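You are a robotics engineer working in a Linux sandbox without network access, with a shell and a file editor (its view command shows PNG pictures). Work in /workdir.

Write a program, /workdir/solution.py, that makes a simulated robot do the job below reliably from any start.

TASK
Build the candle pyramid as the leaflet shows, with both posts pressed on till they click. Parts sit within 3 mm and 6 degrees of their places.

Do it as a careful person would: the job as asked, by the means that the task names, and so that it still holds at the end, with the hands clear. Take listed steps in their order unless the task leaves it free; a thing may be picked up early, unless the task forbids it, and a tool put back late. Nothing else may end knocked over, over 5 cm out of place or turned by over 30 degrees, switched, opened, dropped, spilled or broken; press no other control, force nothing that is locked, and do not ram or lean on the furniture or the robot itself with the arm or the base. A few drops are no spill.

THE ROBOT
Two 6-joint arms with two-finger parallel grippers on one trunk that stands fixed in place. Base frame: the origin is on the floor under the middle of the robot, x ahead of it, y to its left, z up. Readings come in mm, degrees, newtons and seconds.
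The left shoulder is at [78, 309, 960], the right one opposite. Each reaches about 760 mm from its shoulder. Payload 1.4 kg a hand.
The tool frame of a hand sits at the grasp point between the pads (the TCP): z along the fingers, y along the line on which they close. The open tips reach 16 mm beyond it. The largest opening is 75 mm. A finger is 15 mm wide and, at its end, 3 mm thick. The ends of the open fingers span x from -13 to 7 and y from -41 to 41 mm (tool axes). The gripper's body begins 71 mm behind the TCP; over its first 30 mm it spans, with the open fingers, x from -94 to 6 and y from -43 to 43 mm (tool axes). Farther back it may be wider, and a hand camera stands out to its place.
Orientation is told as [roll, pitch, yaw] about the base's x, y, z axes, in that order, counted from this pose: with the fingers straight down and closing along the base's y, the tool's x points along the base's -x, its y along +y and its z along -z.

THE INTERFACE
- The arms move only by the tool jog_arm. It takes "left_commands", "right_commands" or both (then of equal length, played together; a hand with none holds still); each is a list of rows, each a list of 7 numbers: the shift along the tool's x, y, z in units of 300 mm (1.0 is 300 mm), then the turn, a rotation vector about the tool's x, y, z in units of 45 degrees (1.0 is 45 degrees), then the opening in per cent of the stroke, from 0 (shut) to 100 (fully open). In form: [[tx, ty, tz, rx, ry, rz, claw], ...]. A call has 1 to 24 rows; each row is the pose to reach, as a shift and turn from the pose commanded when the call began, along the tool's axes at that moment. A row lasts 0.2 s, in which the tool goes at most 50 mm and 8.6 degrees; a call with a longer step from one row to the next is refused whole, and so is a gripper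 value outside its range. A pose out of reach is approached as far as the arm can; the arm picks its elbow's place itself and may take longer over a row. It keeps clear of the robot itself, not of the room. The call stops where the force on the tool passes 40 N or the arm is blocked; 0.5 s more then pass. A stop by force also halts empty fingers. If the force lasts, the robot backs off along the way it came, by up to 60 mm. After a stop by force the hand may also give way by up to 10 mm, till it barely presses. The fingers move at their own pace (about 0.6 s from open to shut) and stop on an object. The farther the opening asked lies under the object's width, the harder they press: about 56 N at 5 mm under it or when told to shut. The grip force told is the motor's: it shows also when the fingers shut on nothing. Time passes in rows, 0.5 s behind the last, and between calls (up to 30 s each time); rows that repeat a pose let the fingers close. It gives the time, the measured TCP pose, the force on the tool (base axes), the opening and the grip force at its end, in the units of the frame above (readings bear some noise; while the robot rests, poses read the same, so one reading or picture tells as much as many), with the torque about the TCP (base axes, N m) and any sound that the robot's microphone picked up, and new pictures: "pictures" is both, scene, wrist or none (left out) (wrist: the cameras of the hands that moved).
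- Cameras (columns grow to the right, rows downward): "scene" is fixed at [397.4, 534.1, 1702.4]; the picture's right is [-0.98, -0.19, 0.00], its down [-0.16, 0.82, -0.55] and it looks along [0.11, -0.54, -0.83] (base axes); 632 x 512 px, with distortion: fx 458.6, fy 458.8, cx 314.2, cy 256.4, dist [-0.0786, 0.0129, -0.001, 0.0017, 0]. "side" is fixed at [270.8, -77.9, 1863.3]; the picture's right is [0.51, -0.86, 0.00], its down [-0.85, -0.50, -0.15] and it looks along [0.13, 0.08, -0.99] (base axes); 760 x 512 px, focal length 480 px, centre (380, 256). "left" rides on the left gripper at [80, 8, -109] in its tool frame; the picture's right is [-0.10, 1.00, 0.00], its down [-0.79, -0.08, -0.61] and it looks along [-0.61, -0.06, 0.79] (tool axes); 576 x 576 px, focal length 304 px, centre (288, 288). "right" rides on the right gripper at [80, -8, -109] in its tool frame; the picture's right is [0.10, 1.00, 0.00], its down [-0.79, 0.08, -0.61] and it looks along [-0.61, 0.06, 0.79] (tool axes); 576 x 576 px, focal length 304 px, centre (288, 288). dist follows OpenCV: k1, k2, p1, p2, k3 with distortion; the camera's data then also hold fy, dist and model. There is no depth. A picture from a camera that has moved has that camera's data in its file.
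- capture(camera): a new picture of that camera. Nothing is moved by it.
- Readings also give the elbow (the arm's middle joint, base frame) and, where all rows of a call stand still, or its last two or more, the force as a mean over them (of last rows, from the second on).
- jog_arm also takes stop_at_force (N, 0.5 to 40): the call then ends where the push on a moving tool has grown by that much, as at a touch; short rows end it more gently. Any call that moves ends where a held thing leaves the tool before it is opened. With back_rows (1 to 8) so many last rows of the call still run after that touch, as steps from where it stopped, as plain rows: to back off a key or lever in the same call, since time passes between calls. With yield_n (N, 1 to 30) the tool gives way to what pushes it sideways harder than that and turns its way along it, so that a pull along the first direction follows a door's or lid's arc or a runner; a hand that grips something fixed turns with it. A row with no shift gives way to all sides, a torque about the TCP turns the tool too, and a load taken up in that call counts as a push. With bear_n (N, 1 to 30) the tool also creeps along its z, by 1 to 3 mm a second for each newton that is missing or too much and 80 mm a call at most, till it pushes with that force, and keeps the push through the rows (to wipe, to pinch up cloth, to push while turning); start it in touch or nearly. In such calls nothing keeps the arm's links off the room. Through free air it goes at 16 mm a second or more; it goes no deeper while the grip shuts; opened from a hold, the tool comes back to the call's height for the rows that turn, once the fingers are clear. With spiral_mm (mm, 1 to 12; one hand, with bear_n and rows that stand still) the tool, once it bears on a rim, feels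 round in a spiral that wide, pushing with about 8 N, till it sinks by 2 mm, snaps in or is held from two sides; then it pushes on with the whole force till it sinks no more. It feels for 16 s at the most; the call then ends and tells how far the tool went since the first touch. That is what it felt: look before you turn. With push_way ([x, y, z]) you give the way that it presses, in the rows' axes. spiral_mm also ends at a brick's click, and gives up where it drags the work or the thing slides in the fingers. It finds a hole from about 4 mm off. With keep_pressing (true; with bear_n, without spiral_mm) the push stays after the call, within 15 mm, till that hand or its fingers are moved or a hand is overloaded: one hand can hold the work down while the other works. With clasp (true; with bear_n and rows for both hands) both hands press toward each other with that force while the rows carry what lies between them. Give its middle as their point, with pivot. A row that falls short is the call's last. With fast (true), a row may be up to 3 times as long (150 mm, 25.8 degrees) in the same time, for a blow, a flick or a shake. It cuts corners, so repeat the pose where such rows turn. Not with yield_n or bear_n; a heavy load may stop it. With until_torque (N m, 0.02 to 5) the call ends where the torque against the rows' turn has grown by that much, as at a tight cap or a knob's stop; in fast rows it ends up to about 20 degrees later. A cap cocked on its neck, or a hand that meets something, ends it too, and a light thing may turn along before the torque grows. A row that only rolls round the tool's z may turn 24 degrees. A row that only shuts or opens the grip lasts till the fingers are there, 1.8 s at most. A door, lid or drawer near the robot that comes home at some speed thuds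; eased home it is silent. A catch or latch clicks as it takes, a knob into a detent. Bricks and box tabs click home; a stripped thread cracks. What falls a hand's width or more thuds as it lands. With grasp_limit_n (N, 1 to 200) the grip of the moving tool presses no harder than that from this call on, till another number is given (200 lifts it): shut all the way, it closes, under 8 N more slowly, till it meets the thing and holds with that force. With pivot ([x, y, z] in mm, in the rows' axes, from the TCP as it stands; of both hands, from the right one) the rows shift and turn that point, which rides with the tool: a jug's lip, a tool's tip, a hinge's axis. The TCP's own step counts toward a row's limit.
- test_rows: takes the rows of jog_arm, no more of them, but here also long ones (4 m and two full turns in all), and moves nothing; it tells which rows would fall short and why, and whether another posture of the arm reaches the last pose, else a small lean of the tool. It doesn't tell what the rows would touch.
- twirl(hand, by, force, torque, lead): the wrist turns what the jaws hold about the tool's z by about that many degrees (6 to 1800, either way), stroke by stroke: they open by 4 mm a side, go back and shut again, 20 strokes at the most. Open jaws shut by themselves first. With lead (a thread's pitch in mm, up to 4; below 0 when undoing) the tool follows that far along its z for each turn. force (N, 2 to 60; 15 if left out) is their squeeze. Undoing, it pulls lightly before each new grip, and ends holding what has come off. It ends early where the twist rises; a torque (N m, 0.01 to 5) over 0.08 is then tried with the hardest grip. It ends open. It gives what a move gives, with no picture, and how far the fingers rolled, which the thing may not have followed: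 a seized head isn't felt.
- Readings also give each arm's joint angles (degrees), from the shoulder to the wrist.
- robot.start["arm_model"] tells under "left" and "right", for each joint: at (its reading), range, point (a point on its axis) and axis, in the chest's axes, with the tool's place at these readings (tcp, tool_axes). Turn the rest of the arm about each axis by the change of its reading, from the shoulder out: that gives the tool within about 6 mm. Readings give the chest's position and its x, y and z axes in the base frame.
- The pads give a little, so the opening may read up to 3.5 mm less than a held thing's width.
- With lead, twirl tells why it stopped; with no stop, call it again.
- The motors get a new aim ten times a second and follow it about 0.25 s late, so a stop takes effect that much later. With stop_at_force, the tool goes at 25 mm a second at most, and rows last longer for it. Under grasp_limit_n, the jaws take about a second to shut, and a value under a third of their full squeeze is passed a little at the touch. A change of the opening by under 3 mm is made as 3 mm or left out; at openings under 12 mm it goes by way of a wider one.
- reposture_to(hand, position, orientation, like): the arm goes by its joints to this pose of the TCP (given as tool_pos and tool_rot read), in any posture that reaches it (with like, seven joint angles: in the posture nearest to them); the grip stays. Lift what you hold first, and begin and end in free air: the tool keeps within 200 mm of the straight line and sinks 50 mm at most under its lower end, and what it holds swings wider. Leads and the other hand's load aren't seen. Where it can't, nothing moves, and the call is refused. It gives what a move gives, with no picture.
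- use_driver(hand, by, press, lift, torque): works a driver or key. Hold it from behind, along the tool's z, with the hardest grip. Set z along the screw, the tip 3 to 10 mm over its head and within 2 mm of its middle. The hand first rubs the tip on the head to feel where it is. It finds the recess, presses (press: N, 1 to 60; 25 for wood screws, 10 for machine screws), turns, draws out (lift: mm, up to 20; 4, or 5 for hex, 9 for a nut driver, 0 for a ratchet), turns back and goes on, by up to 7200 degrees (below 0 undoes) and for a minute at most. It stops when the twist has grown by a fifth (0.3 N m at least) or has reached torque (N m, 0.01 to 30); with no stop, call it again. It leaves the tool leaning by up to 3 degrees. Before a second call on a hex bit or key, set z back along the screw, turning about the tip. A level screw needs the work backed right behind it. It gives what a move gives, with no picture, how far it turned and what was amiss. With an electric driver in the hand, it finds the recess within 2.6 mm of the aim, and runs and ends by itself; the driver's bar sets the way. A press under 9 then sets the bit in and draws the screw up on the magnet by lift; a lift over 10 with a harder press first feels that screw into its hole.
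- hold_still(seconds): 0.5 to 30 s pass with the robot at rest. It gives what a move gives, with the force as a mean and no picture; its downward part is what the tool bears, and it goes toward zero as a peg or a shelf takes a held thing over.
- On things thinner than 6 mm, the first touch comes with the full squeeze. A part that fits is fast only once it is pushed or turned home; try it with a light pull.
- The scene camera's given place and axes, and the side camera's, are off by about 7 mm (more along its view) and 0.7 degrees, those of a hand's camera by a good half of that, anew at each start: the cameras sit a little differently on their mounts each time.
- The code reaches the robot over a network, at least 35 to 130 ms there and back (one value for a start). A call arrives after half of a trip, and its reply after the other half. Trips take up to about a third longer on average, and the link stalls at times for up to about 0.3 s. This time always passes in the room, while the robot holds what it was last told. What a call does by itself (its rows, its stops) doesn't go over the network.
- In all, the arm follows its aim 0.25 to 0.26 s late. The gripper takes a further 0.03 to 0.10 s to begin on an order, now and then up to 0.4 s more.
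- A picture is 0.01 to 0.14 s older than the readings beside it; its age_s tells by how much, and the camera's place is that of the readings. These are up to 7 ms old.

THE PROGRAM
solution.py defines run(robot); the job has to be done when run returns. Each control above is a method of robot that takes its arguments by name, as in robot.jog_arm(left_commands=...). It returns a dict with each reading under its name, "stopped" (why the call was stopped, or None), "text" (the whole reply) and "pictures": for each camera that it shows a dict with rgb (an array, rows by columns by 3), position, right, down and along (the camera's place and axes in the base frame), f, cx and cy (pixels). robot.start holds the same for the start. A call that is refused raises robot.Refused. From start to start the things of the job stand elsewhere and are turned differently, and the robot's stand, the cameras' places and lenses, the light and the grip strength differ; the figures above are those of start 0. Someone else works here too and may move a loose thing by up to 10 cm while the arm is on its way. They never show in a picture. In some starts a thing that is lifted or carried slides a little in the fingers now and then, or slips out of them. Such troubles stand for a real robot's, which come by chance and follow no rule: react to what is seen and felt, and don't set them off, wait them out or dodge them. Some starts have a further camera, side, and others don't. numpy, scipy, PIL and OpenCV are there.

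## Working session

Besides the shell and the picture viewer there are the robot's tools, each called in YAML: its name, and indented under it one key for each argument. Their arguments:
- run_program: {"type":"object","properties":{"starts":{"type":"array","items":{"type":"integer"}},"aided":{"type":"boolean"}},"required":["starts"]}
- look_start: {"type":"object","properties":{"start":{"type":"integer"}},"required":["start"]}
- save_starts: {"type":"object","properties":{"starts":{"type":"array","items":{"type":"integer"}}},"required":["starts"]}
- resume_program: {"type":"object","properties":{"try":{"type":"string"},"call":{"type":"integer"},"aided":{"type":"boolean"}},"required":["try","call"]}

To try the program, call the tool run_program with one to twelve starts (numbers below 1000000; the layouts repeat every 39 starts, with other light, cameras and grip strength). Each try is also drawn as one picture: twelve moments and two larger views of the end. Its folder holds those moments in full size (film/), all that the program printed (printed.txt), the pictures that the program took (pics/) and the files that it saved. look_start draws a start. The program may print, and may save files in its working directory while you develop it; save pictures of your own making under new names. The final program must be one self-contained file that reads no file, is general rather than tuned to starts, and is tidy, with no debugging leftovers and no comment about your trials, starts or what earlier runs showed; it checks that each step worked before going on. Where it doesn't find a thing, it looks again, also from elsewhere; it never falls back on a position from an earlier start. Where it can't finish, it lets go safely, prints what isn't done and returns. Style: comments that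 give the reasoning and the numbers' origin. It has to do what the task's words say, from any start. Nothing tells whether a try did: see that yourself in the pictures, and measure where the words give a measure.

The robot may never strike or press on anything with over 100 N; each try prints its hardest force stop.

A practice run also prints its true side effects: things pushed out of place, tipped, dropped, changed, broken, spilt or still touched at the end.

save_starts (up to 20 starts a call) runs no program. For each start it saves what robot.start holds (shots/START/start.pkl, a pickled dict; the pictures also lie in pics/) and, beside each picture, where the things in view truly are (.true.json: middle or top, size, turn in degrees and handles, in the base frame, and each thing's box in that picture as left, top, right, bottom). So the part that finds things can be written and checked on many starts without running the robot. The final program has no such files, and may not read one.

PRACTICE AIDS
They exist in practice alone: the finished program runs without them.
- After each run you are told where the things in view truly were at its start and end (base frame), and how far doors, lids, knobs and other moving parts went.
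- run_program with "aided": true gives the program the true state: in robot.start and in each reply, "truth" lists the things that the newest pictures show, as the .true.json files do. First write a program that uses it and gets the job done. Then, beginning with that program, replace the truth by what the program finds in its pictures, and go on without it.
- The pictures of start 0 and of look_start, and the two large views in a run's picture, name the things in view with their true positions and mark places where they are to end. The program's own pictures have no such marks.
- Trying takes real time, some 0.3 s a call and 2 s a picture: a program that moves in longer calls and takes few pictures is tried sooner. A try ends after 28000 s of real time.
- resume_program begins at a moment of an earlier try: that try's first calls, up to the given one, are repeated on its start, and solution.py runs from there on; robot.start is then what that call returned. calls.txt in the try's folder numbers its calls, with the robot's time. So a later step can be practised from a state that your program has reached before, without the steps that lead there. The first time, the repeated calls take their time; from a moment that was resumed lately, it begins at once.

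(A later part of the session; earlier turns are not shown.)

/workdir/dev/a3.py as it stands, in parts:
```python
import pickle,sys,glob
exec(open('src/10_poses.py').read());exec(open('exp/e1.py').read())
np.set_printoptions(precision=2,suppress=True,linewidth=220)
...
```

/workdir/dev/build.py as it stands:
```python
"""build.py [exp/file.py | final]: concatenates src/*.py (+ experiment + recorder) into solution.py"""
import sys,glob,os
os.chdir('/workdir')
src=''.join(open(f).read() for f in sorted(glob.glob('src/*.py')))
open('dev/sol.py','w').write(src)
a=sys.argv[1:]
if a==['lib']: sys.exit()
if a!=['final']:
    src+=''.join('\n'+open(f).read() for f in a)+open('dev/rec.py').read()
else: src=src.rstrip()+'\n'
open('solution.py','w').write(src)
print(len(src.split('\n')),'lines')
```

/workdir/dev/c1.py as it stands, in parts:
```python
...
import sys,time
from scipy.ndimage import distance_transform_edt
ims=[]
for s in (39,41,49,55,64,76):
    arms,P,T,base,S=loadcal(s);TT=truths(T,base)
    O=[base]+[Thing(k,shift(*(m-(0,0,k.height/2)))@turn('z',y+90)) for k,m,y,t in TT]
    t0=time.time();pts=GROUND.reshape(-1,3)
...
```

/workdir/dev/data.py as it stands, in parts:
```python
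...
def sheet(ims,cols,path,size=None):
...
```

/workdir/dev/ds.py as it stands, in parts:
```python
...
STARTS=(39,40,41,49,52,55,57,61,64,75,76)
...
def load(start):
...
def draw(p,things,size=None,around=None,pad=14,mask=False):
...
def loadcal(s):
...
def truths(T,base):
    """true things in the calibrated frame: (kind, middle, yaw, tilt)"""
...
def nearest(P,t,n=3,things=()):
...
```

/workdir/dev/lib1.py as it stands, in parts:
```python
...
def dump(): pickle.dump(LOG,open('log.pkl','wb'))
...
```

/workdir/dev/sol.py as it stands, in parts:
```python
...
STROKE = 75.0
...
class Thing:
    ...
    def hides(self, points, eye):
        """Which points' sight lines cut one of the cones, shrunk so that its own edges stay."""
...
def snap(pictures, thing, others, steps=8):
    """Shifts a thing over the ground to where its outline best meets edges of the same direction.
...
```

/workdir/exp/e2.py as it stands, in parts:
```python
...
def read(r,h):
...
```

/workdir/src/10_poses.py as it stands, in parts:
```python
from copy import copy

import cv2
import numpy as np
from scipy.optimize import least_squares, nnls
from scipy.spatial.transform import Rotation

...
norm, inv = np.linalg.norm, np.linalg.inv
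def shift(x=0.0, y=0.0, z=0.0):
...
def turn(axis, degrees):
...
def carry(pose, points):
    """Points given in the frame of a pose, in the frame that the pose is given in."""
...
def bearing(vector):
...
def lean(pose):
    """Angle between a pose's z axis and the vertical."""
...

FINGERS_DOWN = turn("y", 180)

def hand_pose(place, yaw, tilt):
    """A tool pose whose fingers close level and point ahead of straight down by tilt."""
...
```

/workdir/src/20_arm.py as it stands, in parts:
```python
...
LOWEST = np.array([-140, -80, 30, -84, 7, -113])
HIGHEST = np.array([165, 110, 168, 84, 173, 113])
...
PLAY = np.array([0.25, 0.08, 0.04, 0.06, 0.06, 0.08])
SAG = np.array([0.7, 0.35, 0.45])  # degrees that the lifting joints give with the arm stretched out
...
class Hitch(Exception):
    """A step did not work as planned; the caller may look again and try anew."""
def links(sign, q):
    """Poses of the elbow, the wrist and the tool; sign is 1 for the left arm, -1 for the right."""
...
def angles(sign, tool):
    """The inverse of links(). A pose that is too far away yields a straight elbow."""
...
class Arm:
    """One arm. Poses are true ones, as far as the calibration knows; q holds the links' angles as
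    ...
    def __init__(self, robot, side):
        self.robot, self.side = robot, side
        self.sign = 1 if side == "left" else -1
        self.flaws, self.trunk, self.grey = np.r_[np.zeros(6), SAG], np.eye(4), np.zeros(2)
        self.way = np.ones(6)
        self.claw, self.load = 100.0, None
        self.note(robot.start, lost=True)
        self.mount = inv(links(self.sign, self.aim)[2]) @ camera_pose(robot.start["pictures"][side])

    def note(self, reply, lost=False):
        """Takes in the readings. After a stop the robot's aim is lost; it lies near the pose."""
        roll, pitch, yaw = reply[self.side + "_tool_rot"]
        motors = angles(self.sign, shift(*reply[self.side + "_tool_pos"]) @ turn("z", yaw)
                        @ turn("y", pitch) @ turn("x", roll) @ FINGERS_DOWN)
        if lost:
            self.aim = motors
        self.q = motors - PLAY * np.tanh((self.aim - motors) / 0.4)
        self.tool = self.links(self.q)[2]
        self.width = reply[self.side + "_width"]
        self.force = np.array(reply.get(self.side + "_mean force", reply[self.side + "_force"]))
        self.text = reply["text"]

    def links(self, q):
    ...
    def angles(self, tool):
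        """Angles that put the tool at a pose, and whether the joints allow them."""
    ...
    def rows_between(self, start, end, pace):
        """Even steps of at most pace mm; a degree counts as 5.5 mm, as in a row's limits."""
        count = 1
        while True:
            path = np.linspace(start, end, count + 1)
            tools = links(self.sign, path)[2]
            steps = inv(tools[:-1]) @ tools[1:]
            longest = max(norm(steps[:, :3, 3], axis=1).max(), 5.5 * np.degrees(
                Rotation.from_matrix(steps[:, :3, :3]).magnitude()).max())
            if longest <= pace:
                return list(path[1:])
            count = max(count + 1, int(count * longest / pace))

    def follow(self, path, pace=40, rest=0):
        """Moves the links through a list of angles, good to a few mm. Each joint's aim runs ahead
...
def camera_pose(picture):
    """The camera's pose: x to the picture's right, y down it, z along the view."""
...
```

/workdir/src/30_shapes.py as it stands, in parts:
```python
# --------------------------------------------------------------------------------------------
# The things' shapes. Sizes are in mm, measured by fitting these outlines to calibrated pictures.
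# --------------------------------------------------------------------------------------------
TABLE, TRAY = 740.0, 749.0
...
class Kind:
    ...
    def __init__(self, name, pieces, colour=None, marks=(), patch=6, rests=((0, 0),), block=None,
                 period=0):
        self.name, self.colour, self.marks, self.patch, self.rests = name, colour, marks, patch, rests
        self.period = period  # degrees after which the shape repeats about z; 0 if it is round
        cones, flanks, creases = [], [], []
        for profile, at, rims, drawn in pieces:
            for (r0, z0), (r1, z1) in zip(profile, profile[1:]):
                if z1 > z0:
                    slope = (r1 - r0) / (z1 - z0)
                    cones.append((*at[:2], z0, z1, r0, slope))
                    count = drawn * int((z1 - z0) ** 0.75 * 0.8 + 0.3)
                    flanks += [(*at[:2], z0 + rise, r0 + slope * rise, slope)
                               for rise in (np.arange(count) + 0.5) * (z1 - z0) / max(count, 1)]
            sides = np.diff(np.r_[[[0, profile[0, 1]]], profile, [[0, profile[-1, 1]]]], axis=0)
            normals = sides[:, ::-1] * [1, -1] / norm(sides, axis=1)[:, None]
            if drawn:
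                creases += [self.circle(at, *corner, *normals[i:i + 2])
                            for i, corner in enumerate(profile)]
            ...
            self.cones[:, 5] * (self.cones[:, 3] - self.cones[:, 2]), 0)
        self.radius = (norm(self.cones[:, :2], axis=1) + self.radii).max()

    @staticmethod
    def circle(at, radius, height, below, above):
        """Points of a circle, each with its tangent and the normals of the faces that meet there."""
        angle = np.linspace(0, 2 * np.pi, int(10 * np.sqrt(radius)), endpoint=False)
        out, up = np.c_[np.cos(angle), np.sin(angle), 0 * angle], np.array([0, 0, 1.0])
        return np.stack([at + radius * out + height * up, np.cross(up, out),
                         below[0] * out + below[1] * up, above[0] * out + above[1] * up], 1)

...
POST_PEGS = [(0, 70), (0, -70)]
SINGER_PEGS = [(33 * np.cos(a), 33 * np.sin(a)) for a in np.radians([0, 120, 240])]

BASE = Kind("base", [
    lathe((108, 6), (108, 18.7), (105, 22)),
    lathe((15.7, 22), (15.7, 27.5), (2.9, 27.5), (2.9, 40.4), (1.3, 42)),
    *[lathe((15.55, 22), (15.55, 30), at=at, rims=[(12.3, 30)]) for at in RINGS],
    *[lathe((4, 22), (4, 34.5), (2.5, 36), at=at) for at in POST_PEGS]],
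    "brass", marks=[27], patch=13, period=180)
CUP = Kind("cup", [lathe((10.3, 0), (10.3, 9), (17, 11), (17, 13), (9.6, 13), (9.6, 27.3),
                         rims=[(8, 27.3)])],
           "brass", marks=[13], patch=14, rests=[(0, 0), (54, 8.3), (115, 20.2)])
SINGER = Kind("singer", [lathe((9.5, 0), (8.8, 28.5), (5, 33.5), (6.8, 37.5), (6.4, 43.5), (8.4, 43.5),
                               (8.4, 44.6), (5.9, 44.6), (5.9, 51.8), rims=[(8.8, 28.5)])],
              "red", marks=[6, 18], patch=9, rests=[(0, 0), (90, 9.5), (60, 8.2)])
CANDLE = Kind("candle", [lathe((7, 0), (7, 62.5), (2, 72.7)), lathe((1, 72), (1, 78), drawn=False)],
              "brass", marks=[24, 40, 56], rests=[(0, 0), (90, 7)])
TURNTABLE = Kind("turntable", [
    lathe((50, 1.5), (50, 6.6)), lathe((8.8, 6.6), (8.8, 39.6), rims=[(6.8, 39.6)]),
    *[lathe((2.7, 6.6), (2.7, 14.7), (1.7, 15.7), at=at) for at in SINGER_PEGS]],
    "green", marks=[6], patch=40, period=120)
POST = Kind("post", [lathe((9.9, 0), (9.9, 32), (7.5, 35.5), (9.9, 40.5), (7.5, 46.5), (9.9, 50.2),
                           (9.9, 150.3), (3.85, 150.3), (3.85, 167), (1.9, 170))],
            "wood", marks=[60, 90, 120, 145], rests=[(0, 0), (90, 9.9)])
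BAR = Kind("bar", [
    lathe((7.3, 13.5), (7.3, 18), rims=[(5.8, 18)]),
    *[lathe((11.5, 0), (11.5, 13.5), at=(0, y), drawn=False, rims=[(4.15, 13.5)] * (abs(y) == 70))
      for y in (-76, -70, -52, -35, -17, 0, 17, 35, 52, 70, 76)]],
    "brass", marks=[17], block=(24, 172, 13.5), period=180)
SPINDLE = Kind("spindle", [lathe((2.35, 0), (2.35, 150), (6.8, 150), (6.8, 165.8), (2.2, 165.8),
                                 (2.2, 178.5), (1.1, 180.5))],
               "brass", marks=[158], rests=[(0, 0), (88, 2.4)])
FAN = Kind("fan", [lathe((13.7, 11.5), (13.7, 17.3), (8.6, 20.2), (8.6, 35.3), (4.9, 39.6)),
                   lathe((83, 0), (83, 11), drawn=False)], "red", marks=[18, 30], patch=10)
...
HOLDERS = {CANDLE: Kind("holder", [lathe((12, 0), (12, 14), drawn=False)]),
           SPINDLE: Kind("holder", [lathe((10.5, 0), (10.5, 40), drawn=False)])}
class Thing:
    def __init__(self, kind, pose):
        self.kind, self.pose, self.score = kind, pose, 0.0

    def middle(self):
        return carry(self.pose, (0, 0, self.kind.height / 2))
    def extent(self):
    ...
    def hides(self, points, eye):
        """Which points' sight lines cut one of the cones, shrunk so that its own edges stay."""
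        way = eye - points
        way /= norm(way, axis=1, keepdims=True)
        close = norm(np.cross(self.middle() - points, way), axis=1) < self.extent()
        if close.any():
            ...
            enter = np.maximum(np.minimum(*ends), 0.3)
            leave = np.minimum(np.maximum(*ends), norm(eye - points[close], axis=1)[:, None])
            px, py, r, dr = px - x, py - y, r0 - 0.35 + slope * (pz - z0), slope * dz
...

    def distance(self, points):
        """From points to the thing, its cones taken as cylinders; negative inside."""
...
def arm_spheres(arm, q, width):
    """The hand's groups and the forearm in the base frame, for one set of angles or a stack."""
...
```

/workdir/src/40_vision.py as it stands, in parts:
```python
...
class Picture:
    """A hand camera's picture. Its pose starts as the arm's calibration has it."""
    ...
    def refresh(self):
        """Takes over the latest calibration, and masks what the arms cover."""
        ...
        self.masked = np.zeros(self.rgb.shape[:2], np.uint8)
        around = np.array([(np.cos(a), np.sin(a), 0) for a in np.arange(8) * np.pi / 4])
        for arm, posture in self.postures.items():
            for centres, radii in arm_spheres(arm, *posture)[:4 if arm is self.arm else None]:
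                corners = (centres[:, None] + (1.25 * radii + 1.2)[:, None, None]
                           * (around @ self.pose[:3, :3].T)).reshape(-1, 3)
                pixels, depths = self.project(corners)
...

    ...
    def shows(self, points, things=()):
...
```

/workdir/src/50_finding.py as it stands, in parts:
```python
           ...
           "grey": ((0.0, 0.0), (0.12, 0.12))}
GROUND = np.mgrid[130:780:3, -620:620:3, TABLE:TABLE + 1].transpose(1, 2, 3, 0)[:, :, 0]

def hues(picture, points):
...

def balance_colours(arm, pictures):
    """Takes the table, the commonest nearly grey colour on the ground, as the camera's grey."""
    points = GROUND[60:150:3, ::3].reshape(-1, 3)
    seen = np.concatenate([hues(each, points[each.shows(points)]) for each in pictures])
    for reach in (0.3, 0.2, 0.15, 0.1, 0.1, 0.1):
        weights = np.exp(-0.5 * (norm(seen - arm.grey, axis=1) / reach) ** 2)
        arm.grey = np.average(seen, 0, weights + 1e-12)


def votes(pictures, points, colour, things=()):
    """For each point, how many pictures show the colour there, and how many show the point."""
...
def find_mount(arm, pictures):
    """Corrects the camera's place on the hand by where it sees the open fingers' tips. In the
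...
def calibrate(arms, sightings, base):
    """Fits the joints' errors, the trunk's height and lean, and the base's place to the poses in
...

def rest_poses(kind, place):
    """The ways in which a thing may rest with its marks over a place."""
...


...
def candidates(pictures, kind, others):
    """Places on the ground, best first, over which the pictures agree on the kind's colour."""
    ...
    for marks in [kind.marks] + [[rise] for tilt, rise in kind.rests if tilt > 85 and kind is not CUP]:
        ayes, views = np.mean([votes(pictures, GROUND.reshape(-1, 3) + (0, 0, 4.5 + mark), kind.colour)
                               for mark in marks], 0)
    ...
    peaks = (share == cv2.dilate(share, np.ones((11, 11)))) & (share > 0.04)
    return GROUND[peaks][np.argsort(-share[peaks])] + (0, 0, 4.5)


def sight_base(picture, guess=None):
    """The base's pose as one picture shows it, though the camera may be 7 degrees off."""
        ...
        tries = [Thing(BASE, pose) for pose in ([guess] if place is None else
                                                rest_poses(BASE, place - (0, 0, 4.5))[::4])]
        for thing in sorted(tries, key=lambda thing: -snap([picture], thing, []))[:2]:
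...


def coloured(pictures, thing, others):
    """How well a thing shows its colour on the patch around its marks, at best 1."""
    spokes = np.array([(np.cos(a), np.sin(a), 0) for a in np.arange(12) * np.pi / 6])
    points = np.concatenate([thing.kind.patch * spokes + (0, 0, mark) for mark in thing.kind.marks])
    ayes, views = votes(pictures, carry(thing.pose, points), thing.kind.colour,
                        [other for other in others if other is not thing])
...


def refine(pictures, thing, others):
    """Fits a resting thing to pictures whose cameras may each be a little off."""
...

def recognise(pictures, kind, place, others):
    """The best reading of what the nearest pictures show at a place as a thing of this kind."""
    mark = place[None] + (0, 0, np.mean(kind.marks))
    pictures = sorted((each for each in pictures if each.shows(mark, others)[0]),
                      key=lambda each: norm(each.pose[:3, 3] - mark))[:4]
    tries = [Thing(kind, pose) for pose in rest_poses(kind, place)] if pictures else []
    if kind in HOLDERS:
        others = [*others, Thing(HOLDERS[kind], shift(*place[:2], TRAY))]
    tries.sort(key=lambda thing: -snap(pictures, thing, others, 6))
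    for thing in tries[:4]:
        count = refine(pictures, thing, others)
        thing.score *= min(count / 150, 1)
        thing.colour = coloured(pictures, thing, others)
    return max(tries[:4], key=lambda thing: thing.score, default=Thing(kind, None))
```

```bash
cd /workdir; python - <<'E'
import re
def sub(f,a,b):
    s=open(f).read();assert s.count(a)==1,(f,a,s.count(a));open(f,'w').write(s.replace(a,b))
sub('src/10_poses.py','from copy import copy\n','from copy import copy\nfrom itertools import product\n')
sub('src/10_poses.py','from scipy.optimize import least_squares, nnls\n','from scipy.ndimage import distance_transform_edt\nfrom scipy.optimize import least_squares, nnls\nfrom scipy.sparse.csgraph import dijkstra\nfrom scipy.spatial.distance import cdist\n')
# arm: readings from a picture
sub('src/20_arm.py','''        self.flaws, self.trunk, self.grey = np.r_[np.zeros(6), SAG], np.eye(4), np.zeros(2)
        self.way = np.ones(6)
        self.claw, self.load = 100.0, None
        self.note(robot.start, lost=True)
        self.mount = inv(links(self.sign, self.aim)[2]) @ camera_pose(robot.start["pictures"][side])
''','''        self.flaws, self.trunk = np.r_[np.zeros(6), SAG], np.eye(4)
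        self.grey = np.array([0.05, -0.12])  # the table's usual hue, till it has been measured
        self.way = np.ones(6)
        self.claw, self.load, self.grip = 100.0, None, None
        self.note(robot.start, lost=True)
        self.mount = self.given_mount = (inv(links(self.sign, self.aim)[2])
                                         @ camera_pose(robot.start["pictures"][side]))
''')
sub('src/20_arm.py','''        motors = angles(self.sign, shift(*reply[self.side + "_tool_pos"]) @ turn("z", yaw)
                        @ turn("y", pitch) @ turn("x", roll) @ FINGERS_DOWN)
        if lost:
            self.aim = motors
        self.q = motors - PLAY * np.tanh((self.aim - motors) / 0.4)
        self.tool = self.links(self.q)[2]
        self.width = reply[self.side + "_width"]
        self.force = np.array(reply.get(self.side + "_mean force", reply[self.side + "_force"]))
        self.text = reply["text"]
''','''        self.note_pose(shift(*reply[self.side + "_tool_pos"]) @ turn("z", yaw) @ turn("y", pitch)
                       @ turn("x", roll) @ FINGERS_DOWN, lost)
        self.width = reply[self.side + "_width"]
        self.force = np.array(reply.get(self.side + "_mean force", reply[self.side + "_force"]))
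        self.text = reply["text"]

    def note_pose(self, read, lost=False):
        motors = angles(self.sign, read)
        if lost:
            self.aim = motors
        self.q = motors - PLAY * np.tanh((self.aim - motors) / 0.4)

    @property
    def tool(self):
        return self.links(self.q)[2]
''')
sub('src/20_arm.py','''        """Even steps of at most pace mm; a degree counts as 5.5 mm, as in a row's limits."""
        count = 1
        while True:
            path = np.linspace(start, end, count + 1)
''','''        """Steps of at most pace mm; a degree counts as 5.5 mm, as in a row's limits. A long move
        starts and ends gently, so that the soft arm does not swing."""
        count = 1
        while True:
            parts = np.linspace(0, 1, count + 1)[:, None]
            path = start + (end - start) * (parts if count < 5 else np.sin(parts * np.pi / 2) ** 2)
''')
sub('src/50_finding.py','''def balance_colours(arm, pictures):
    """Takes the table, the commonest nearly grey colour on the ground, as the camera's grey."""
    points = GROUND[60:150:3, ::3].reshape(-1, 3)
    seen = np.concatenate([hues(each, points[each.shows(points)]) for each in pictures])
    for reach in (0.3, 0.2, 0.15, 0.1, 0.1, 0.1):
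        weights = np.exp(-0.5 * (norm(seen - arm.grey, axis=1) / reach) ** 2)
        arm.grey = np.average(seen, 0, weights + 1e-12)
''','''def balance_colours(arm, pictures, base):
    """Takes the bare table around the base as the camera's grey."""
    points = carry(base.pose, circle(BASE.radius + 14, 120))
    arm.grey = np.median(np.concatenate(
        [hues(each, points[each.shows(points, [base])]) for each in pictures if each.arm is arm]), 0)
''')
sub('src/50_finding.py','''    spokes = np.array([(np.cos(a), np.sin(a), 0) for a in np.arange(12) * np.pi / 6])
    points = np.concatenate([thing.kind.patch * spokes + (0, 0, mark) for mark in thing.kind.marks])
''','''    points = np.concatenate([circle(thing.kind.patch, 12, mark) for mark in thing.kind.marks])
''')
sub('src/40_vision.py','''        around = np.array([(np.cos(a), np.sin(a), 0) for a in np.arange(8) * np.pi / 4])
''','')
sub('src/40_vision.py','(around @ self.pose[:3, :3].T)','(circle(1, 8) @ self.pose[:3, :3].T)')
sub('src/10_poses.py','''FINGERS_DOWN =''','''def circle(radius, count, height=0.0):
    angle = np.arange(count) * 2 * np.pi / count
    return np.c_[radius * np.cos(angle), radius * np.sin(angle), np.full(count, height)]


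FINGERS_DOWN =''')
sub('src/30_shapes.py','''        angle = np.linspace(0, 2 * np.pi, int(10 * np.sqrt(radius)), endpoint=False)
        out, up = np.c_[np.cos(angle), np.sin(angle), 0 * angle], np.array([0, 0, 1.0])
''','''        out, up = circle(1, int(10 * np.sqrt(radius))), np.array([0, 0, 1.0])
''')
s=open('src/30_shapes.py').read().replace('self.circle(','self.crease(').replace('def circle(','def crease(');open('src/30_shapes.py','w').write(s)
sub('src/30_shapes.py','''        self.radius = (norm(self.cones[:, :2], axis=1) + self.radii).max()
''','''        self.radius = (norm(self.cones[:, :2], axis=1) + self.radii).max()
        # Points all over the surface, to keep a carried thing clear of others.
        self.skin = np.concatenate([
            circle(radius, 6 + int(radius / 2.5), z) + (x, y, 0) for x, y, z0, z1, r0, slope in cones
            for z in np.linspace(z0, z1, 2 + int((z1 - z0) / 20))
            for radius in np.arange(r0 + slope * (z - z0), 0, -25)])
''')
sub('src/30_shapes.py','''SINGER_PEGS = [(33 * np.cos(a), 33 * np.sin(a)) for a in np.radians([0, 120, 240])]''','''SINGER_PEGS = circle(33, 3)[:, :2]''')
sub('src/30_shapes.py','''        self.kind, self.pose, self.score = kind, pose, 0.0
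''','''        self.kind, self.pose, self.score = kind, pose, 0.0
        self.host = self.seat = None  # once built in: the thing that it sits on, and where
''')
sub('src/30_shapes.py','''        way = eye - points
        way /= norm(way, axis=1, keepdims=True)
''','''        lengths = norm(eye - points, axis=1, keepdims=True)
        way = (eye - points) / lengths
''')
sub('src/30_shapes.py','norm(eye - points[close], axis=1)[:, None])','lengths[close])')
E
cat > src/60_bench.py <<'E'


# --------------------------------------------------------------------------------------------
# The bench: what stands where, and how the arms get about
# --------------------------------------------------------------------------------------------

# Large things come first, as they hide the small ones.
PARTS = {TURNTABLE: 1, FAN: 1, POST: 2, SPINDLE: 1, CANDLE: 4, BAR: 1, SINGER: 3, CUP: 4}
# Hand poses (x, y, yaw, tilt) from which the left camera covers its half of the table.
SURVEY = [(240, 500, 10, 0), (360, 480, 10, 10), (450, 380, 0, 25), (340, 340, 0, 5),
          (450, 190, -15, 25), (360, 170, -15, 10), (260, 170, -15, 0), (220, 330, 0, 0)]
SURVEY_HEIGHT = 985  # the tips then pass 35 mm over the spindle, the tallest loose thing
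PARKED = np.array([-35.0, -22, 112, 62, 90, 0])
MARGIN = 22  # kept in fast moves, which stray by up to about 10 mm


def cell(points):
    """Index into maps of the GROUND grid."""
    index = np.round((points[..., :2] - GROUND[0, 0, :2]) / 3).astype(int)
    return tuple(np.moveaxis(np.clip(index, 0, np.subtract(GROUND.shape[:2], 1)), -1, 0))


def spheres(arm, q, width):
    """All of an arm's spheres and the points of its load, as centres and radii."""
    groups = arm_spheres(arm, q, width)
    if arm.load:
        skin = arm.load.kind.skin
        groups.append((carry(arm.links(q)[2] @ arm.grip, skin), np.zeros(len(skin))))
    return np.concatenate([c for c, _ in groups], -2), np.concatenate([r for _, r in groups])


class Bench:
    def __init__(self, robot):
        self.robot, self.arms = robot, [Arm(robot, side) for side in ("left", "right")]
        self.things, self.base = [], None
        # Until the table has been searched, all of it counts as full of tall things.
        self.floor = np.full(GROUND.shape[:2], TRAY + SPINDLE.height - 5)
        self.room = np.zeros(GROUND.shape[:2])

    def other(self, arm):
        return self.arms[arm is self.arms[0]]

    def built(self):
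        return [self.base] + [thing for thing in self.things if thing.host]

    def loose(self, kind):
        return [thing for thing in self.things if thing.kind is kind and not thing.host]

    def look(self, arm):
        raw = self.robot.capture(camera=arm.side)["pictures"][arm.side]
        arm.note_pose(camera_pose(raw) @ inv(arm.given_mount))
        if arm.load:
            arm.load.pose = arm.tool @ arm.grip
        return Picture(arm, raw, self.arms)

    def clearance(self, arm, q, width, skip=None, alone=False):
        """For a stack of postures, the distances from things and from the ground. Parts of the
        robot count as things, with a berth for the robot's own guard against hitting itself."""
        centres, radii = spheres(arm, q, width)
        x, y, z = np.moveaxis(centres, -1, 0)
        platform = np.maximum(x - 165, z - 865)
        shoulders = np.maximum(np.hypot(x - 60, abs(y) - 300) - 60, z - 1020)
        room = np.minimum((np.minimum(platform, shoulders) - radii).min(1), 50)
        for thing in self.things:
            if thing is not skip and thing is not arm.load:
                near = norm(centres - thing.middle(), axis=2) - radii < thing.extent() + room[:, None]
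                if near.any():
                    distances = np.full(near.shape, np.inf)
                    distances[near] = thing.distance(centres[near])
                    room = np.minimum(room, (distances - radii).min(1))
        if not alone:
            other = self.other(arm)
            room = np.minimum(room, apart((centres, radii), spheres(other, other.q, other.width)))
        return room, (z - radii - self.floor[cell(centres)]).min(1)

    def free(self, arm, q):
        """The room that an arm as it is, with its load, would have in a stack of postures."""
        return np.minimum(*self.clearance(arm, q, arm.width))

    def route(self, arm, goal):
        """The shortest chain of joint-space lines to a posture that keeps the margin, or as much
        of it as its ends allow. Lines are only checked once a shortest chain uses them."""
        ends = np.array([arm.q, goal])
        tools, rooms = arm.links(ends)[2], self.free(arm, ends)
        lifted, allowed = arm.angles(shift(z=np.array([[15, 35, 60, 100, 150, 210]]).T) @ tools)
        bent = (ends[:, None] + list(product((-14, 0, 14), (-45, -28, -14, -5), (-20, 0, 20, 40),
                                             (-30, 0, 30), [0], [0]))).reshape(-1, 6)
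        vias = np.r_[lifted[allowed], bent[((bent > LOWEST) & (bent < HIGHEST)).all(1)]]

        def clear(q):
            away = cdist(arm.links(q)[2][:, :3, 3], tools[:, :3, 3])
            return self.free(arm, q) > np.minimum((rooms - 1.5 + 0.12 * away).min(1), MARGIN)
        nodes = np.r_[ends, vias[clear(vias)]]
        places = arm.links(nodes)[2][:, :3, 3]
        lengths = cdist(places, places) + 2 * cdist(nodes, nodes)
        costs, checked = lengths + 80, set()
        for _ in range(600):
            before, chain = dijkstra(costs, indices=0, return_predecessors=True)[1], [1]
            while chain[0] > 0:
                chain.insert(0, before[chain[0]])
            if chain[0] < 0:
                break
            for i, j in sorted(set(zip(chain, chain[1:])) - checked):
                if not clear(np.linspace(nodes[i], nodes[j], 3 + int(lengths[i, j] / 14))).all():
                    costs[i, j] = costs[j, i] = np.inf
                    break
                checked.add((i, j))
            else:
                return nodes[chain[1:]]
        raise Hitch(f"the {arm.side} arm finds no clear way")

    def travel(self, arm, goal, rest=3):
        *vias, goal = self.route(arm, goal)
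        for q in vias:
            arm.follow([q], 36)
        arm.follow([goal], 36, rest)

    def park(self, arm):
        if abs(arm.q - PARKED).max() > 5:
            self.travel(arm, PARKED, rest=0)

    def viewpoints(self, arm, target, ranges):
        """Free postures in which the camera has a target in the part of its picture that the
        fingers leave open."""
        yaw, tilt, far, above, aside = np.transpose(list(product(
            np.arange(-130, 71, 12) * arm.sign, range(-8, 73, 10), ranges, (14, 27), (-18, 0, 18))))
        tools = hand_pose((0, 0, 0), yaw, tilt)
        eyes = tools @ arm.mount @ turn("x", above) @ turn("y", aside)
        tools[:, :3, 3] = target - eyes[:, :3, 2] * far[:, None] - eyes[:, :3, 3]
        q, allowed = arm.angles(tools)
        return q[allowed][self.free(arm, q[allowed]) > MARGIN + 3]

    def tour(self):
        """Pictures of the whole table, from those of the survey poses that are free."""
        pictures = []
        for arm in self.arms:
            self.park(self.other(arm))
            for x, y, yaw, tilt in SURVEY:
                q = arm.angles(hand_pose((x, y * arm.sign, SURVEY_HEIGHT), yaw * arm.sign, tilt))[0]
                if self.free(arm, q[None])[0] > MARGIN:
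                    self.travel(arm, q)
                    pictures.append(self.look(arm))
        return pictures

    def sight(self, pictures, sightings):
        """Adds the base's pose in each picture that shows it well, and calibrates by them all."""
        for picture in pictures:
            picture.refresh()
            seen = sight_base(picture, self.base.pose if self.things else None)
            if picture not in sightings and seen.score > 0.5:
                self.base = self.base or Thing(BASE, shift(*seen.pose[:2, 3], TABLE)
                                               @ turn("z", bearing(seen.pose[:, 0])))
                flipped = seen.pose[:3, 0] @ self.base.pose[:3, 0] < 0
                sightings[picture] = inv(picture.pose) @ seen.pose @ turn("z", 180 * flipped)
        if not sightings:
            raise Hitch("the pyramid's base is not to be seen")
        calibrate(self.arms, sightings.items(), self.base)
        self.things = [self.base]

    def survey(self):
        """Calibrates both arms on the base, then finds the parts and the trays."""
        pictures, sightings = self.tour(), {}
        for arm in self.arms:
            find_mount(arm, [each for each in pictures if each.arm is arm])
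        self.sight(pictures, sightings)
        for arm in self.arms[::-1]:
            self.park(self.other(arm))
            # Postures that differ as much as can be tell the joints' errors apart.
            choice = self.viewpoints(arm, self.base.middle(), (300, 350, 410))
            chosen = [choice[np.argmin(norm(choice - choice.mean(0), axis=1))]]
            while len(chosen) < 6:
                scale = np.array([2, 2, 2, 1, 1, 0.6])
                chosen.append(choice[cdist(choice * scale, chosen * scale).min(1).argmax()])
            while chosen:
                self.travel(arm, chosen.pop(cdist([arm.q], chosen).argmin()))
                pictures.append(self.look(arm))
        for _ in range(2):
            self.sight([each for each in pictures if each not in sightings], sightings)
        for picture in pictures:
            picture.refresh()
        for arm in self.arms:
            balance_colours(arm, pictures, self.base)
        for kind in PARTS:
            self.find(pictures, kind)
        self.map_floor(pictures)

    def find(self, pictures, kind):
        """Adds the best matches for those things of a kind that are not accounted for."""
        missing = PARTS[kind] - sum(thing.kind is kind for thing in self.things)
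        matches = []
        for place in candidates(pictures, kind, self.things)[:missing + 14] if missing else []:
            mark = place[None] + (0, 0, np.mean(kind.marks))
            if all(thing.distance(mark)[0] > 0 for thing in self.things):
                matches.append(recognise(pictures, kind, place, self.things))
            if sum(match.score > 0.6 for match in matches) > missing:
                break
        for match in sorted(matches, key=lambda thing: -thing.score):
            if missing and match.score > 0.33 and all(
                    thing.distance(match.middle()[None])[0] > 1 for thing in self.things):
                missing -= 1
                self.things.append(match)
                if kind in HOLDERS and lean(match.pose) < 10:
                    self.things.append(Thing(HOLDERS[kind], shift(*match.pose[:2, 3], TRAY)))

    def map_floor(self, pictures):
        """Tells trays from table by colour; hidden ground is taken to be like the nearest seen."""
        shares = []
        for colour, height in (("grey", TABLE), ("wood", TRAY)):
            ayes, views = votes(pictures, GROUND.reshape(-1, 3) + (0, 0, height - TABLE), colour, self.things)
            shares.append(cv2.GaussianBlur((ayes / (views + 0.3)).reshape(GROUND.shape[:2]), (0, 0), 0.8))
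        table, tray = shares[0] > 0.55, cv2.morphologyEx(
            np.uint8(shares[1] > 0.45), cv2.MORPH_OPEN, np.ones((4, 4))) > 0
        hidden = cv2.dilate(np.uint8(views.reshape(table.shape) < 1), np.ones((5, 5))) > 0
        strange = cv2.morphologyEx(np.uint8(~(table | tray | hidden)), cv2.MORPH_OPEN, np.ones((5, 5))) > 0
        tray = tray[tuple(distance_transform_edt(~(table | tray), return_indices=True)[1])]
        self.floor = np.where(cv2.dilate(np.uint8(tray), np.ones((2, 2))), TRAY, TABLE)
        # The room's floor may look like the table, so only the ground among the things is trusted.
        rims = np.concatenate([thing.middle() + circle(thing.kind.radius + 25, 16) for thing in self.things])
        among = cv2.fillConvexPoly(np.zeros(tray.shape, np.uint8),
                                   cv2.convexHull(np.int32(cell(rims)[::-1]).T), 1) > 0
        # How far the ground around each place is flat and bare.
        self.room = 3 * sum(distance_transform_edt(among & ~strange & level) for level in (tray, ~tray))


def apart(first, second):
    """The least distance between a stack of sphere sets and one other set, less a berth of 15 mm."""
    (centres, radii), (others, sizes) = first, second
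    pairs = cdist(centres.reshape(-1, 3), others) - sizes
    return (pairs.min(1).reshape(centres.shape[:2]) - radii).min(1) - 15
E
python - <<'E'
def sub(f,a,b):
    s=open(f).read();assert s.count(a)==1,(f,a,s.count(a));open(f,'w').write(s.replace(a,b))
sub('/workdir/src/50_finding.py','''        thing.score *= min(count / 150, 1)
        thing.colour = coloured(pictures, thing, others)
''','''        thing.score *= min(count / 150, 1) * min(coloured(pictures, thing, others) / 0.25, 1)
''')
E
python dev/build.py lib
cat > dev/c3.py <<'E'
from ds import *
import sys,time,pickle
ims=[]
for s in map(int,sys.argv[1:]):
    arms,P,T,base,S=loadcal(s);TT=truths(T,base)
    B=Bench.__new__(Bench);B.arms=arms;B.base=base;B.things=[base];t0=time.time()
    for a in arms: balance_colours(a,P,base)
    for k in PARTS: B.find(P,k)
    t1=time.time();B.map_floor(P)
    o=[]
    for t in B.things:
        if t.kind in PARTS:
            m=[x for x in TT if x[0] is t.kind and norm(x[1]-t.middle())<12]
            if not m: o.append(f'FALSE {t.kind.name} {t.score:.2f} {t.middle()}')
            elif m[0][3]>5 or lean(t.pose)>5: o.append(f'{t.kind.name} tilt {lean(t.pose):.0f}/{m[0][3]} dyaw {(bearing(t.pose[:,2])-m[0][2]+180)%360-180:.0f}')
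    print(s,sum(t.kind in PARTS for t in B.things),round(t1-t0),round(time.time()-t1),'min score %.2f'%min(t.score for t in B.things if t.kind in PARTS),'; '.join(o))
    im=np.dstack([np.minimum(B.room*4,255),np.minimum(B.room*4,255),(B.floor>745)*200]).astype(np.uint8)
    ims.append(np.ascontiguousarray(im[::-1,::-1]))
    pickle.dump((B.floor,B.room,[(t.kind.name,t.pose) for t in B.things]),open(f'floor_{s}.pkl','wb'))
sheet(ims,3,f'/workdir/v/floor{sys.argv[1]}.png')
E
cd dev; (python c3.py 39 40 41 49 52 55 > c3a.txt 2>&1 &  python c3.py 57 61 64 75 76 > c3b.txt 2>&1; wait); cat c3a.txt c3b.txt
```

```text
39 17 26 2 min score 0.56 FALSE candle 0.56 [640.06 422.3  755.33]; singer tilt 89/90 dyaw -89; cup tilt 53/54 dyaw -97
40 17 30 4 min score 0.39 singer tilt 91/90 dyaw -90; FALSE cup 0.39 [644.28 613.34 763.79]
41 17 30 3 min score 0.46 cup tilt 54/54 dyaw 98; cup tilt 31/23 dyaw -49
49 17 28 4 min score 0.40 turntable tilt 10/10 dyaw 1; FALSE candle 0.42 [522.24 456.21 755.36]; FALSE candle 0.40 [578.14 431.7  753.33]; cup tilt 54/54 dyaw -96; cup tilt 120/115 dyaw -95
52 17 34 3 min score 0.55 cup tilt 114/115 dyaw -96
55 17 26 3 min score 0.53 
57 17 26 2 min score 0.50 singer tilt 88/90 dyaw -92; cup tilt 47/45 dyaw -14
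61 17 29 3 min score 0.51 singer tilt 56/56 dyaw -124; cup tilt 47/47 dyaw -45
64 17 30 3 min score 0.47 FALSE candle 0.47 [484.95 552.7  752.18]; cup tilt 54/54 dyaw -161; FALSE cup 0.52 [225.86 491.39 759.03]
75 17 26 3 min score 0.48 singer tilt 89/90 dyaw 89; FALSE singer 0.48 [ 224.25 -234.66  770.58]; cup tilt 34/32 dyaw 77
76 17 31 3 min score 0.40 cup tilt 115/0 dyaw -75
```

```bash
cd /workdir/dev; cat > c4.py <<'E'
from ds import *
import sys,time,pickle
K={k.name:k for k in PARTS}
ims=[]
for s in STARTS:
    arms,P,T,base,S=loadcal(s);TT=truths(T,base)
    for a in arms: balance_colours(a,P,base)
    O=[base]+[Thing(K[n],p) for n,p in pickle.load(open(f'floor_{s}.pkl','rb'))[2] if n in K];o=[]
    for t in O[1:]:
        m=[x for x in TT if x[0] is t.kind and norm(x[1]-t.middle())<12 and abs(x[3]-lean(t.pose))<15]
        ring=circle(t.extent()+10,24)+np.r_[t.middle()[:2],744]
        g,v=votes(P,ring,'grey',O);w,v=votes(P,ring,'wood',O);b,v=votes(P,ring,'brass',O)
        sh=(g+w).sum()/(v.sum()+1)
        if not m or sh<.75: o.append(f"{'FALSE ' if not m else ''}{t.kind.name} {sh:.2f}/{b.sum()/(v.sum()+1):.2f}")
        if not m and s in(64,75,76) and t.kind is not CANDLE:
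            print(s,t.kind.name,t.middle(),lean(t.pose),[(x[1],x[3]) for x in TT if x[0] is t.kind and norm(x[1]-t.middle())<60])
            ims+=[draw(p,[t],size=300,around=t,pad=25) for p in nearest(P,t,3)]
    print(s,'; '.join(o))
sheet(ims,6,'/workdir/v/x.png',(250,250))
E
python c4.py
```

```text
39 FALSE candle 0.58/0.25
40 FALSE cup 0.08/0.69
41 
49 FALSE candle 0.64/0.20; FALSE candle 0.50/0.25
52 singer 0.72/0.00; singer 0.73/0.00
55 
57 
61 
64 cup [225.86 491.39 759.03] 43.331094690295636 [(array([230.77, 502.35, 756.  ]), 46)]
64 FALSE candle 0.56/0.29; cup 0.62/0.20; FALSE cup 0.95/0.00
75 singer [ 224.25 -234.66  770.58] 0.41855274857783153 [(array([ 223.35, -248.99,  766.  ]), 0), (array([ 270.49, -216.19,  775.  ]), 0)]
75 FALSE singer 0.79/0.00
76 cup [488.08 423.22 754.73] 114.5883226002898 [(array([493.91, 423.27, 753.  ]), 0)]
76 FALSE cup 0.86/0.07
```

View /workdir/v/x.png

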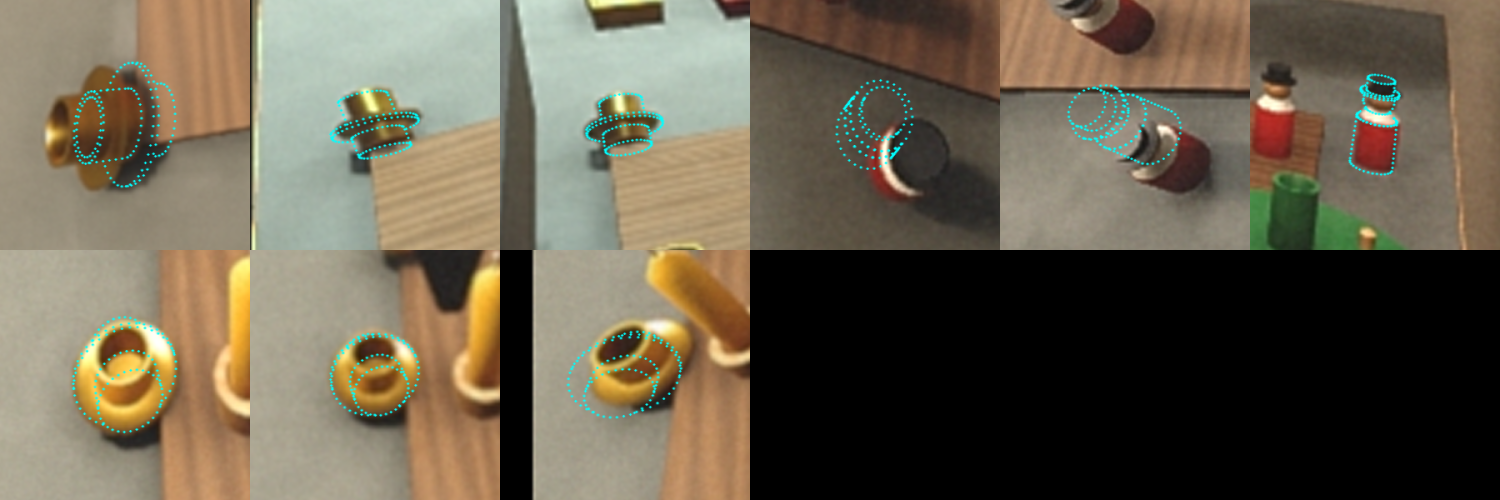

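```bash
cd /workdir; cat > dev/ed.py <<'E'
def sub(f,a,b):
    f='/workdir/src/'+f if '/' not in f else f
    s=open(f).read();assert s.count(a)==1,(f,a[:80],s.count(a));open(f,'w').write(s.replace(a,b))
def fn(f,start,new,end=None):
    """replaces from the line beginning with `start` up to the next def/class of the same or lower indent"""
    import re
    f='/workdir/src/'+f if '/' not in f else f
    L=open(f).read().split('\n');i=[k for k,l in enumerate(L) if l.startswith(start)];assert len(i)==1,(start,i);i=i[0]
    ind=len(start)-len(start.lstrip());j=i+1
    while j<len(L) and not (L[j].strip() and len(L[j])-len(L[j].lstrip())<=ind): j+=1
    while L[j-1].strip()=='' : j-=1
    L[i:j]=new.rstrip('\n').split('\n') if new else []
    open(f,'w').write('\n'.join(L))
E
cd dev; python - <<'E'
from ed import *
fn('50_finding.py','def recognise(','''def recognise(pictures, kind, place, others):
    """The best reading of what the nearest pictures show at a place as a thing of this kind."""
    mark = np.r_[place[:2], GROUND_LEVEL + np.mean(kind.marks)]
    pictures = sorted((each for each in pictures if each.shows(mark[None], others)[0]),
                      key=lambda each: norm(each.pose[:3, 3] - mark))[:4]
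    best = Thing(kind, shift(*mark))
    for rest in kind.rests if pictures else []:
        tries = [Thing(kind, pose) for pose in rest_poses(kind, rest, place)]
        hiding = others + [Thing(HOLDERS[kind], shift(*place[:2], TRAY))
                           for _ in range(kind in HOLDERS and not rest[0])]
        for thing in sorted(tries, key=lambda thing: -snap(pictures, thing, hiding))[:2]:
            count = refine(pictures, thing, hiding)
            thing.score *= min(count / 150, 1) * plausible(pictures, thing, hiding)
            best = max(best, thing, key=lambda thing: thing.score)
    return best
''')
fn('50_finding.py','def coloured(','''def plausible(pictures, thing, others):
    """1 if a thing shows its colour and has table or tray around it, as folds of cloth have not."""
    patch = np.concatenate([circle(thing.kind.patch, 12, mark) for mark in thing.kind.marks])
    ayes, views = votes(pictures, carry(thing.pose, patch), thing.kind.colour, others)
    around = circle(thing.extent() + 10, 24, GROUND_LEVEL) + thing.middle() * (1, 1, 0)
    bare, seen = np.sum([votes(pictures, around, colour, [thing, *others]) for colour in ("grey", "wood")], (0, 2))
    return min(ayes.sum() / (views.sum() + 1) / 0.25, 1) * min((2 * bare + 4) / (seen + 4) / 0.75, 1) ** 2
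''')
fn('50_finding.py','def rest_poses(','''def rest_poses(kind, rest, place):
    """The ways in which a thing may lie in one of its rests with its marks over a place."""
    tilt, rise = rest
    yaws = np.arange(0, 360, 20) if tilt else np.arange(0, kind.period or 1, 340 / kind.radius)
    poses = turn("z", yaws) @ turn("y", tilt)
    poses[:, :3, 3] = place - carry(poses, [(0, 0, np.mean(kind.marks))])[:, 0]
    poses[:, 2, 3] = GROUND_LEVEL + rise
    return poses
''')
sub('50_finding.py','''GROUND = np.mgrid''','''GROUND_LEVEL = (TABLE + TRAY) / 2
GROUND = np.mgrid''')
sub('50_finding.py','''return GROUND[peaks][np.argsort(-share[peaks])] + (0, 0, 4.5)''','''return GROUND[peaks][np.argsort(-share[peaks])]''')
sub('50_finding.py','''GROUND.reshape(-1, 3) + (0, 0, 4.5 + mark), kind.colour)''','''GROUND.reshape(-1, 3) + (0, 0, mark), kind.colour)''')
sub('50_finding.py','''GROUND = np.mgrid[130:780:3, -620:620:3, TABLE:TABLE + 1].transpose(1, 2, 3, 0)[:, :, 0]''','''GROUND = np.stack(np.broadcast_arrays(*np.ogrid[130:780:3, -620:620:3], GROUND_LEVEL), -1)''')
sub('50_finding.py','rest_poses(BASE, place - (0, 0, 4.5))[::4]','rest_poses(BASE, (0, -4.5), place)[::4]')
sub('60_bench.py','(0, 0, height - TABLE)','(0, 0, height - GROUND_LEVEL)')
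fn('60_bench.py','    def find(','''    def find(self, pictures, kind):
        """Adds the best matches for those things of a kind that are not accounted for. A weak
        match is looked at from close by first."""
        missing = PARTS[kind] - sum(thing.kind is kind for thing in self.things)
        matches, doubtful = [], []
        for place in candidates(pictures, kind, self.things)[:missing + 14] if missing else []:
            mark = place[None] + (0, 0, np.mean(kind.marks))
            if all(thing.distance(mark)[0] > 0 for thing in self.things):
                matches.append(recognise(pictures, kind, place, self.things))
                doubtful += matches[-1:] * (0.15 < matches[-1].score < 0.6)
            if sum(match.score > 0.6 for match in matches) > missing:
                break
        while missing and matches:
            match = max(matches, key=lambda thing: thing.score)
            matches.remove(match)
            if any(thing.distance(match.middle()[None])[0] < 1 for thing in self.things):
                continue
            if match in doubtful:
                place = carry(match.pose, (0, 0, np.mean(kind.marks)))
                pictures += self.inspect(place)
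                matches.append(recognise(pictures, kind, place, self.things))
            elif match.score > 0.36:
                missing -= 1
                self.things.append(match)
                if kind in HOLDERS and lean(match.pose) < 10:
                    self.things.append(Thing(HOLDERS[kind], shift(*match.pose[:2, 3], TRAY)))
''')
sub('60_bench.py','''    def tour(self):''','''    def best_view(self, arm, points, ranges, beside=None, spare=None):
        """Goes to where the camera sees most of some points, from close by and across the sight
        line from an earlier camera. spare is a posture that the other arm is going to take."""
        target, other = points.mean(0), self.other(arm)
        q = self.viewpoints(arm, target, ranges)
        if spare is not None:
            q = q[apart(spheres(arm, q, arm.width), spheres(other, spare, STROKE)) > MARGIN]
        eyes = (arm.links(q)[2] @ arm.mount)[:, :3, 3]
        starts, ends = np.tile(points, (len(q), 1)), np.repeat(eyes, len(points), 0)
        hidden = np.any([thing.hides(starts, ends) for thing in self.things], 0)
        ways = (ends - starts) / norm(ends - starts, axis=1, keepdims=True)
        for centres, radii in arm_spheres(other, other.q, other.width):
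            along = np.maximum(ways @ centres.T - (ways * starts).sum(1, keepdims=True), 0)
            hidden |= (cdist(starts, centres) ** 2 - along ** 2 < (1.25 * radii + 2) ** 2).any(1)
        ranges = norm(eyes - target, axis=1)
        merits = (1.05 - hidden.reshape(len(q), len(points)).mean(1)) / ranges
        if beside is not None:
            merits *= 0.1 + norm(np.cross(eyes - target, beside - target), axis=1) / ranges / norm(beside - target)
        for best in np.argsort(-merits * (1 - norm(q - arm.q, axis=1) / 1500))[:12:4]:
            with suppress(Hitch):
                return self.travel(arm, q[best])
        raise Hitch(f"the {arm.side} camera finds no viewpoint")

    def inspect(self, place):
        """Close pictures of a place from two sides, as far as the nearer arm gets there."""
        arm, pictures = self.arms[int(place[1] < 0)], []
        self.park(self.other(arm))
        with suppress(Hitch):
            for _ in range(2):
                self.best_view(arm, place + circle(22, 8), (200, 250, 310, 380),
                               pictures[0].pose[:3, 3] if pictures else None)
                pictures.append(self.look(arm))
        return pictures

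    def tour(self):''')
sub('10_poses.py','from copy import copy\n','from contextlib import suppress\nfrom copy import copy\n')
sub('60_bench.py','''        for kind in PARTS:
            self.find(pictures, kind)
''','''        for kind in PARTS:
            self.find(pictures, kind)
            if len(self.loose(POST) + self.loose(SPINDLE)) == 3:
                self.floor[:] = TRAY + CANDLE.height + 10  # what is still unknown is no taller
''')
E
python build.py lib; sed -i 's/B.things=\[base\];t0/B.things=[base];B.inspect=lambda p:(print("   inspect",p.round()),[])[1];t0/' c3.py;  (python c3.py 39 40 41 49 52 55 > c3a.txt 2>&1 &  python c3.py 57 61 64 75 76 > c3b.txt 2>&1; wait); cat c3a.txt c3b.txt | grep -v inspect; cat c3a.txt c3b.txt | grep -c inspect
```

```text
Traceback (most recent call last):
  File "/workdir/dev/c3.py", line 8, in <module>
    for k in PARTS: B.find(P,k)
                    ~~~~~~^^^^^
  File "/workdir/dev/sol.py", line 1028, in find
    doubtful += matches[-1:] * (0.15 < matches[-1].score < 0.6)
                ~~~~~~~~~~~~~^~~~~~~~~~~~~~~~~~~~~~~~~~~~~~~~~~
TypeError: can't multiply sequence by non-int of type 'numpy.bool'
Traceback (most recent call last):
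  File "/workdir/dev/c3.py", line 8, in <module>
    for k in PARTS: B.find(P,k)
                    ~~~~~~^^^^^
  File "/workdir/dev/sol.py", line 1028, in find
    doubtful += matches[-1:] * (0.15 < matches[-1].score < 0.6)
                ~~~~~~~~~~~~~^~~~~~~~~~~~~~~~~~~~~~~~~~~~~~~~~~
TypeError: can't multiply sequence by non-int of type 'numpy.bool'
0
```

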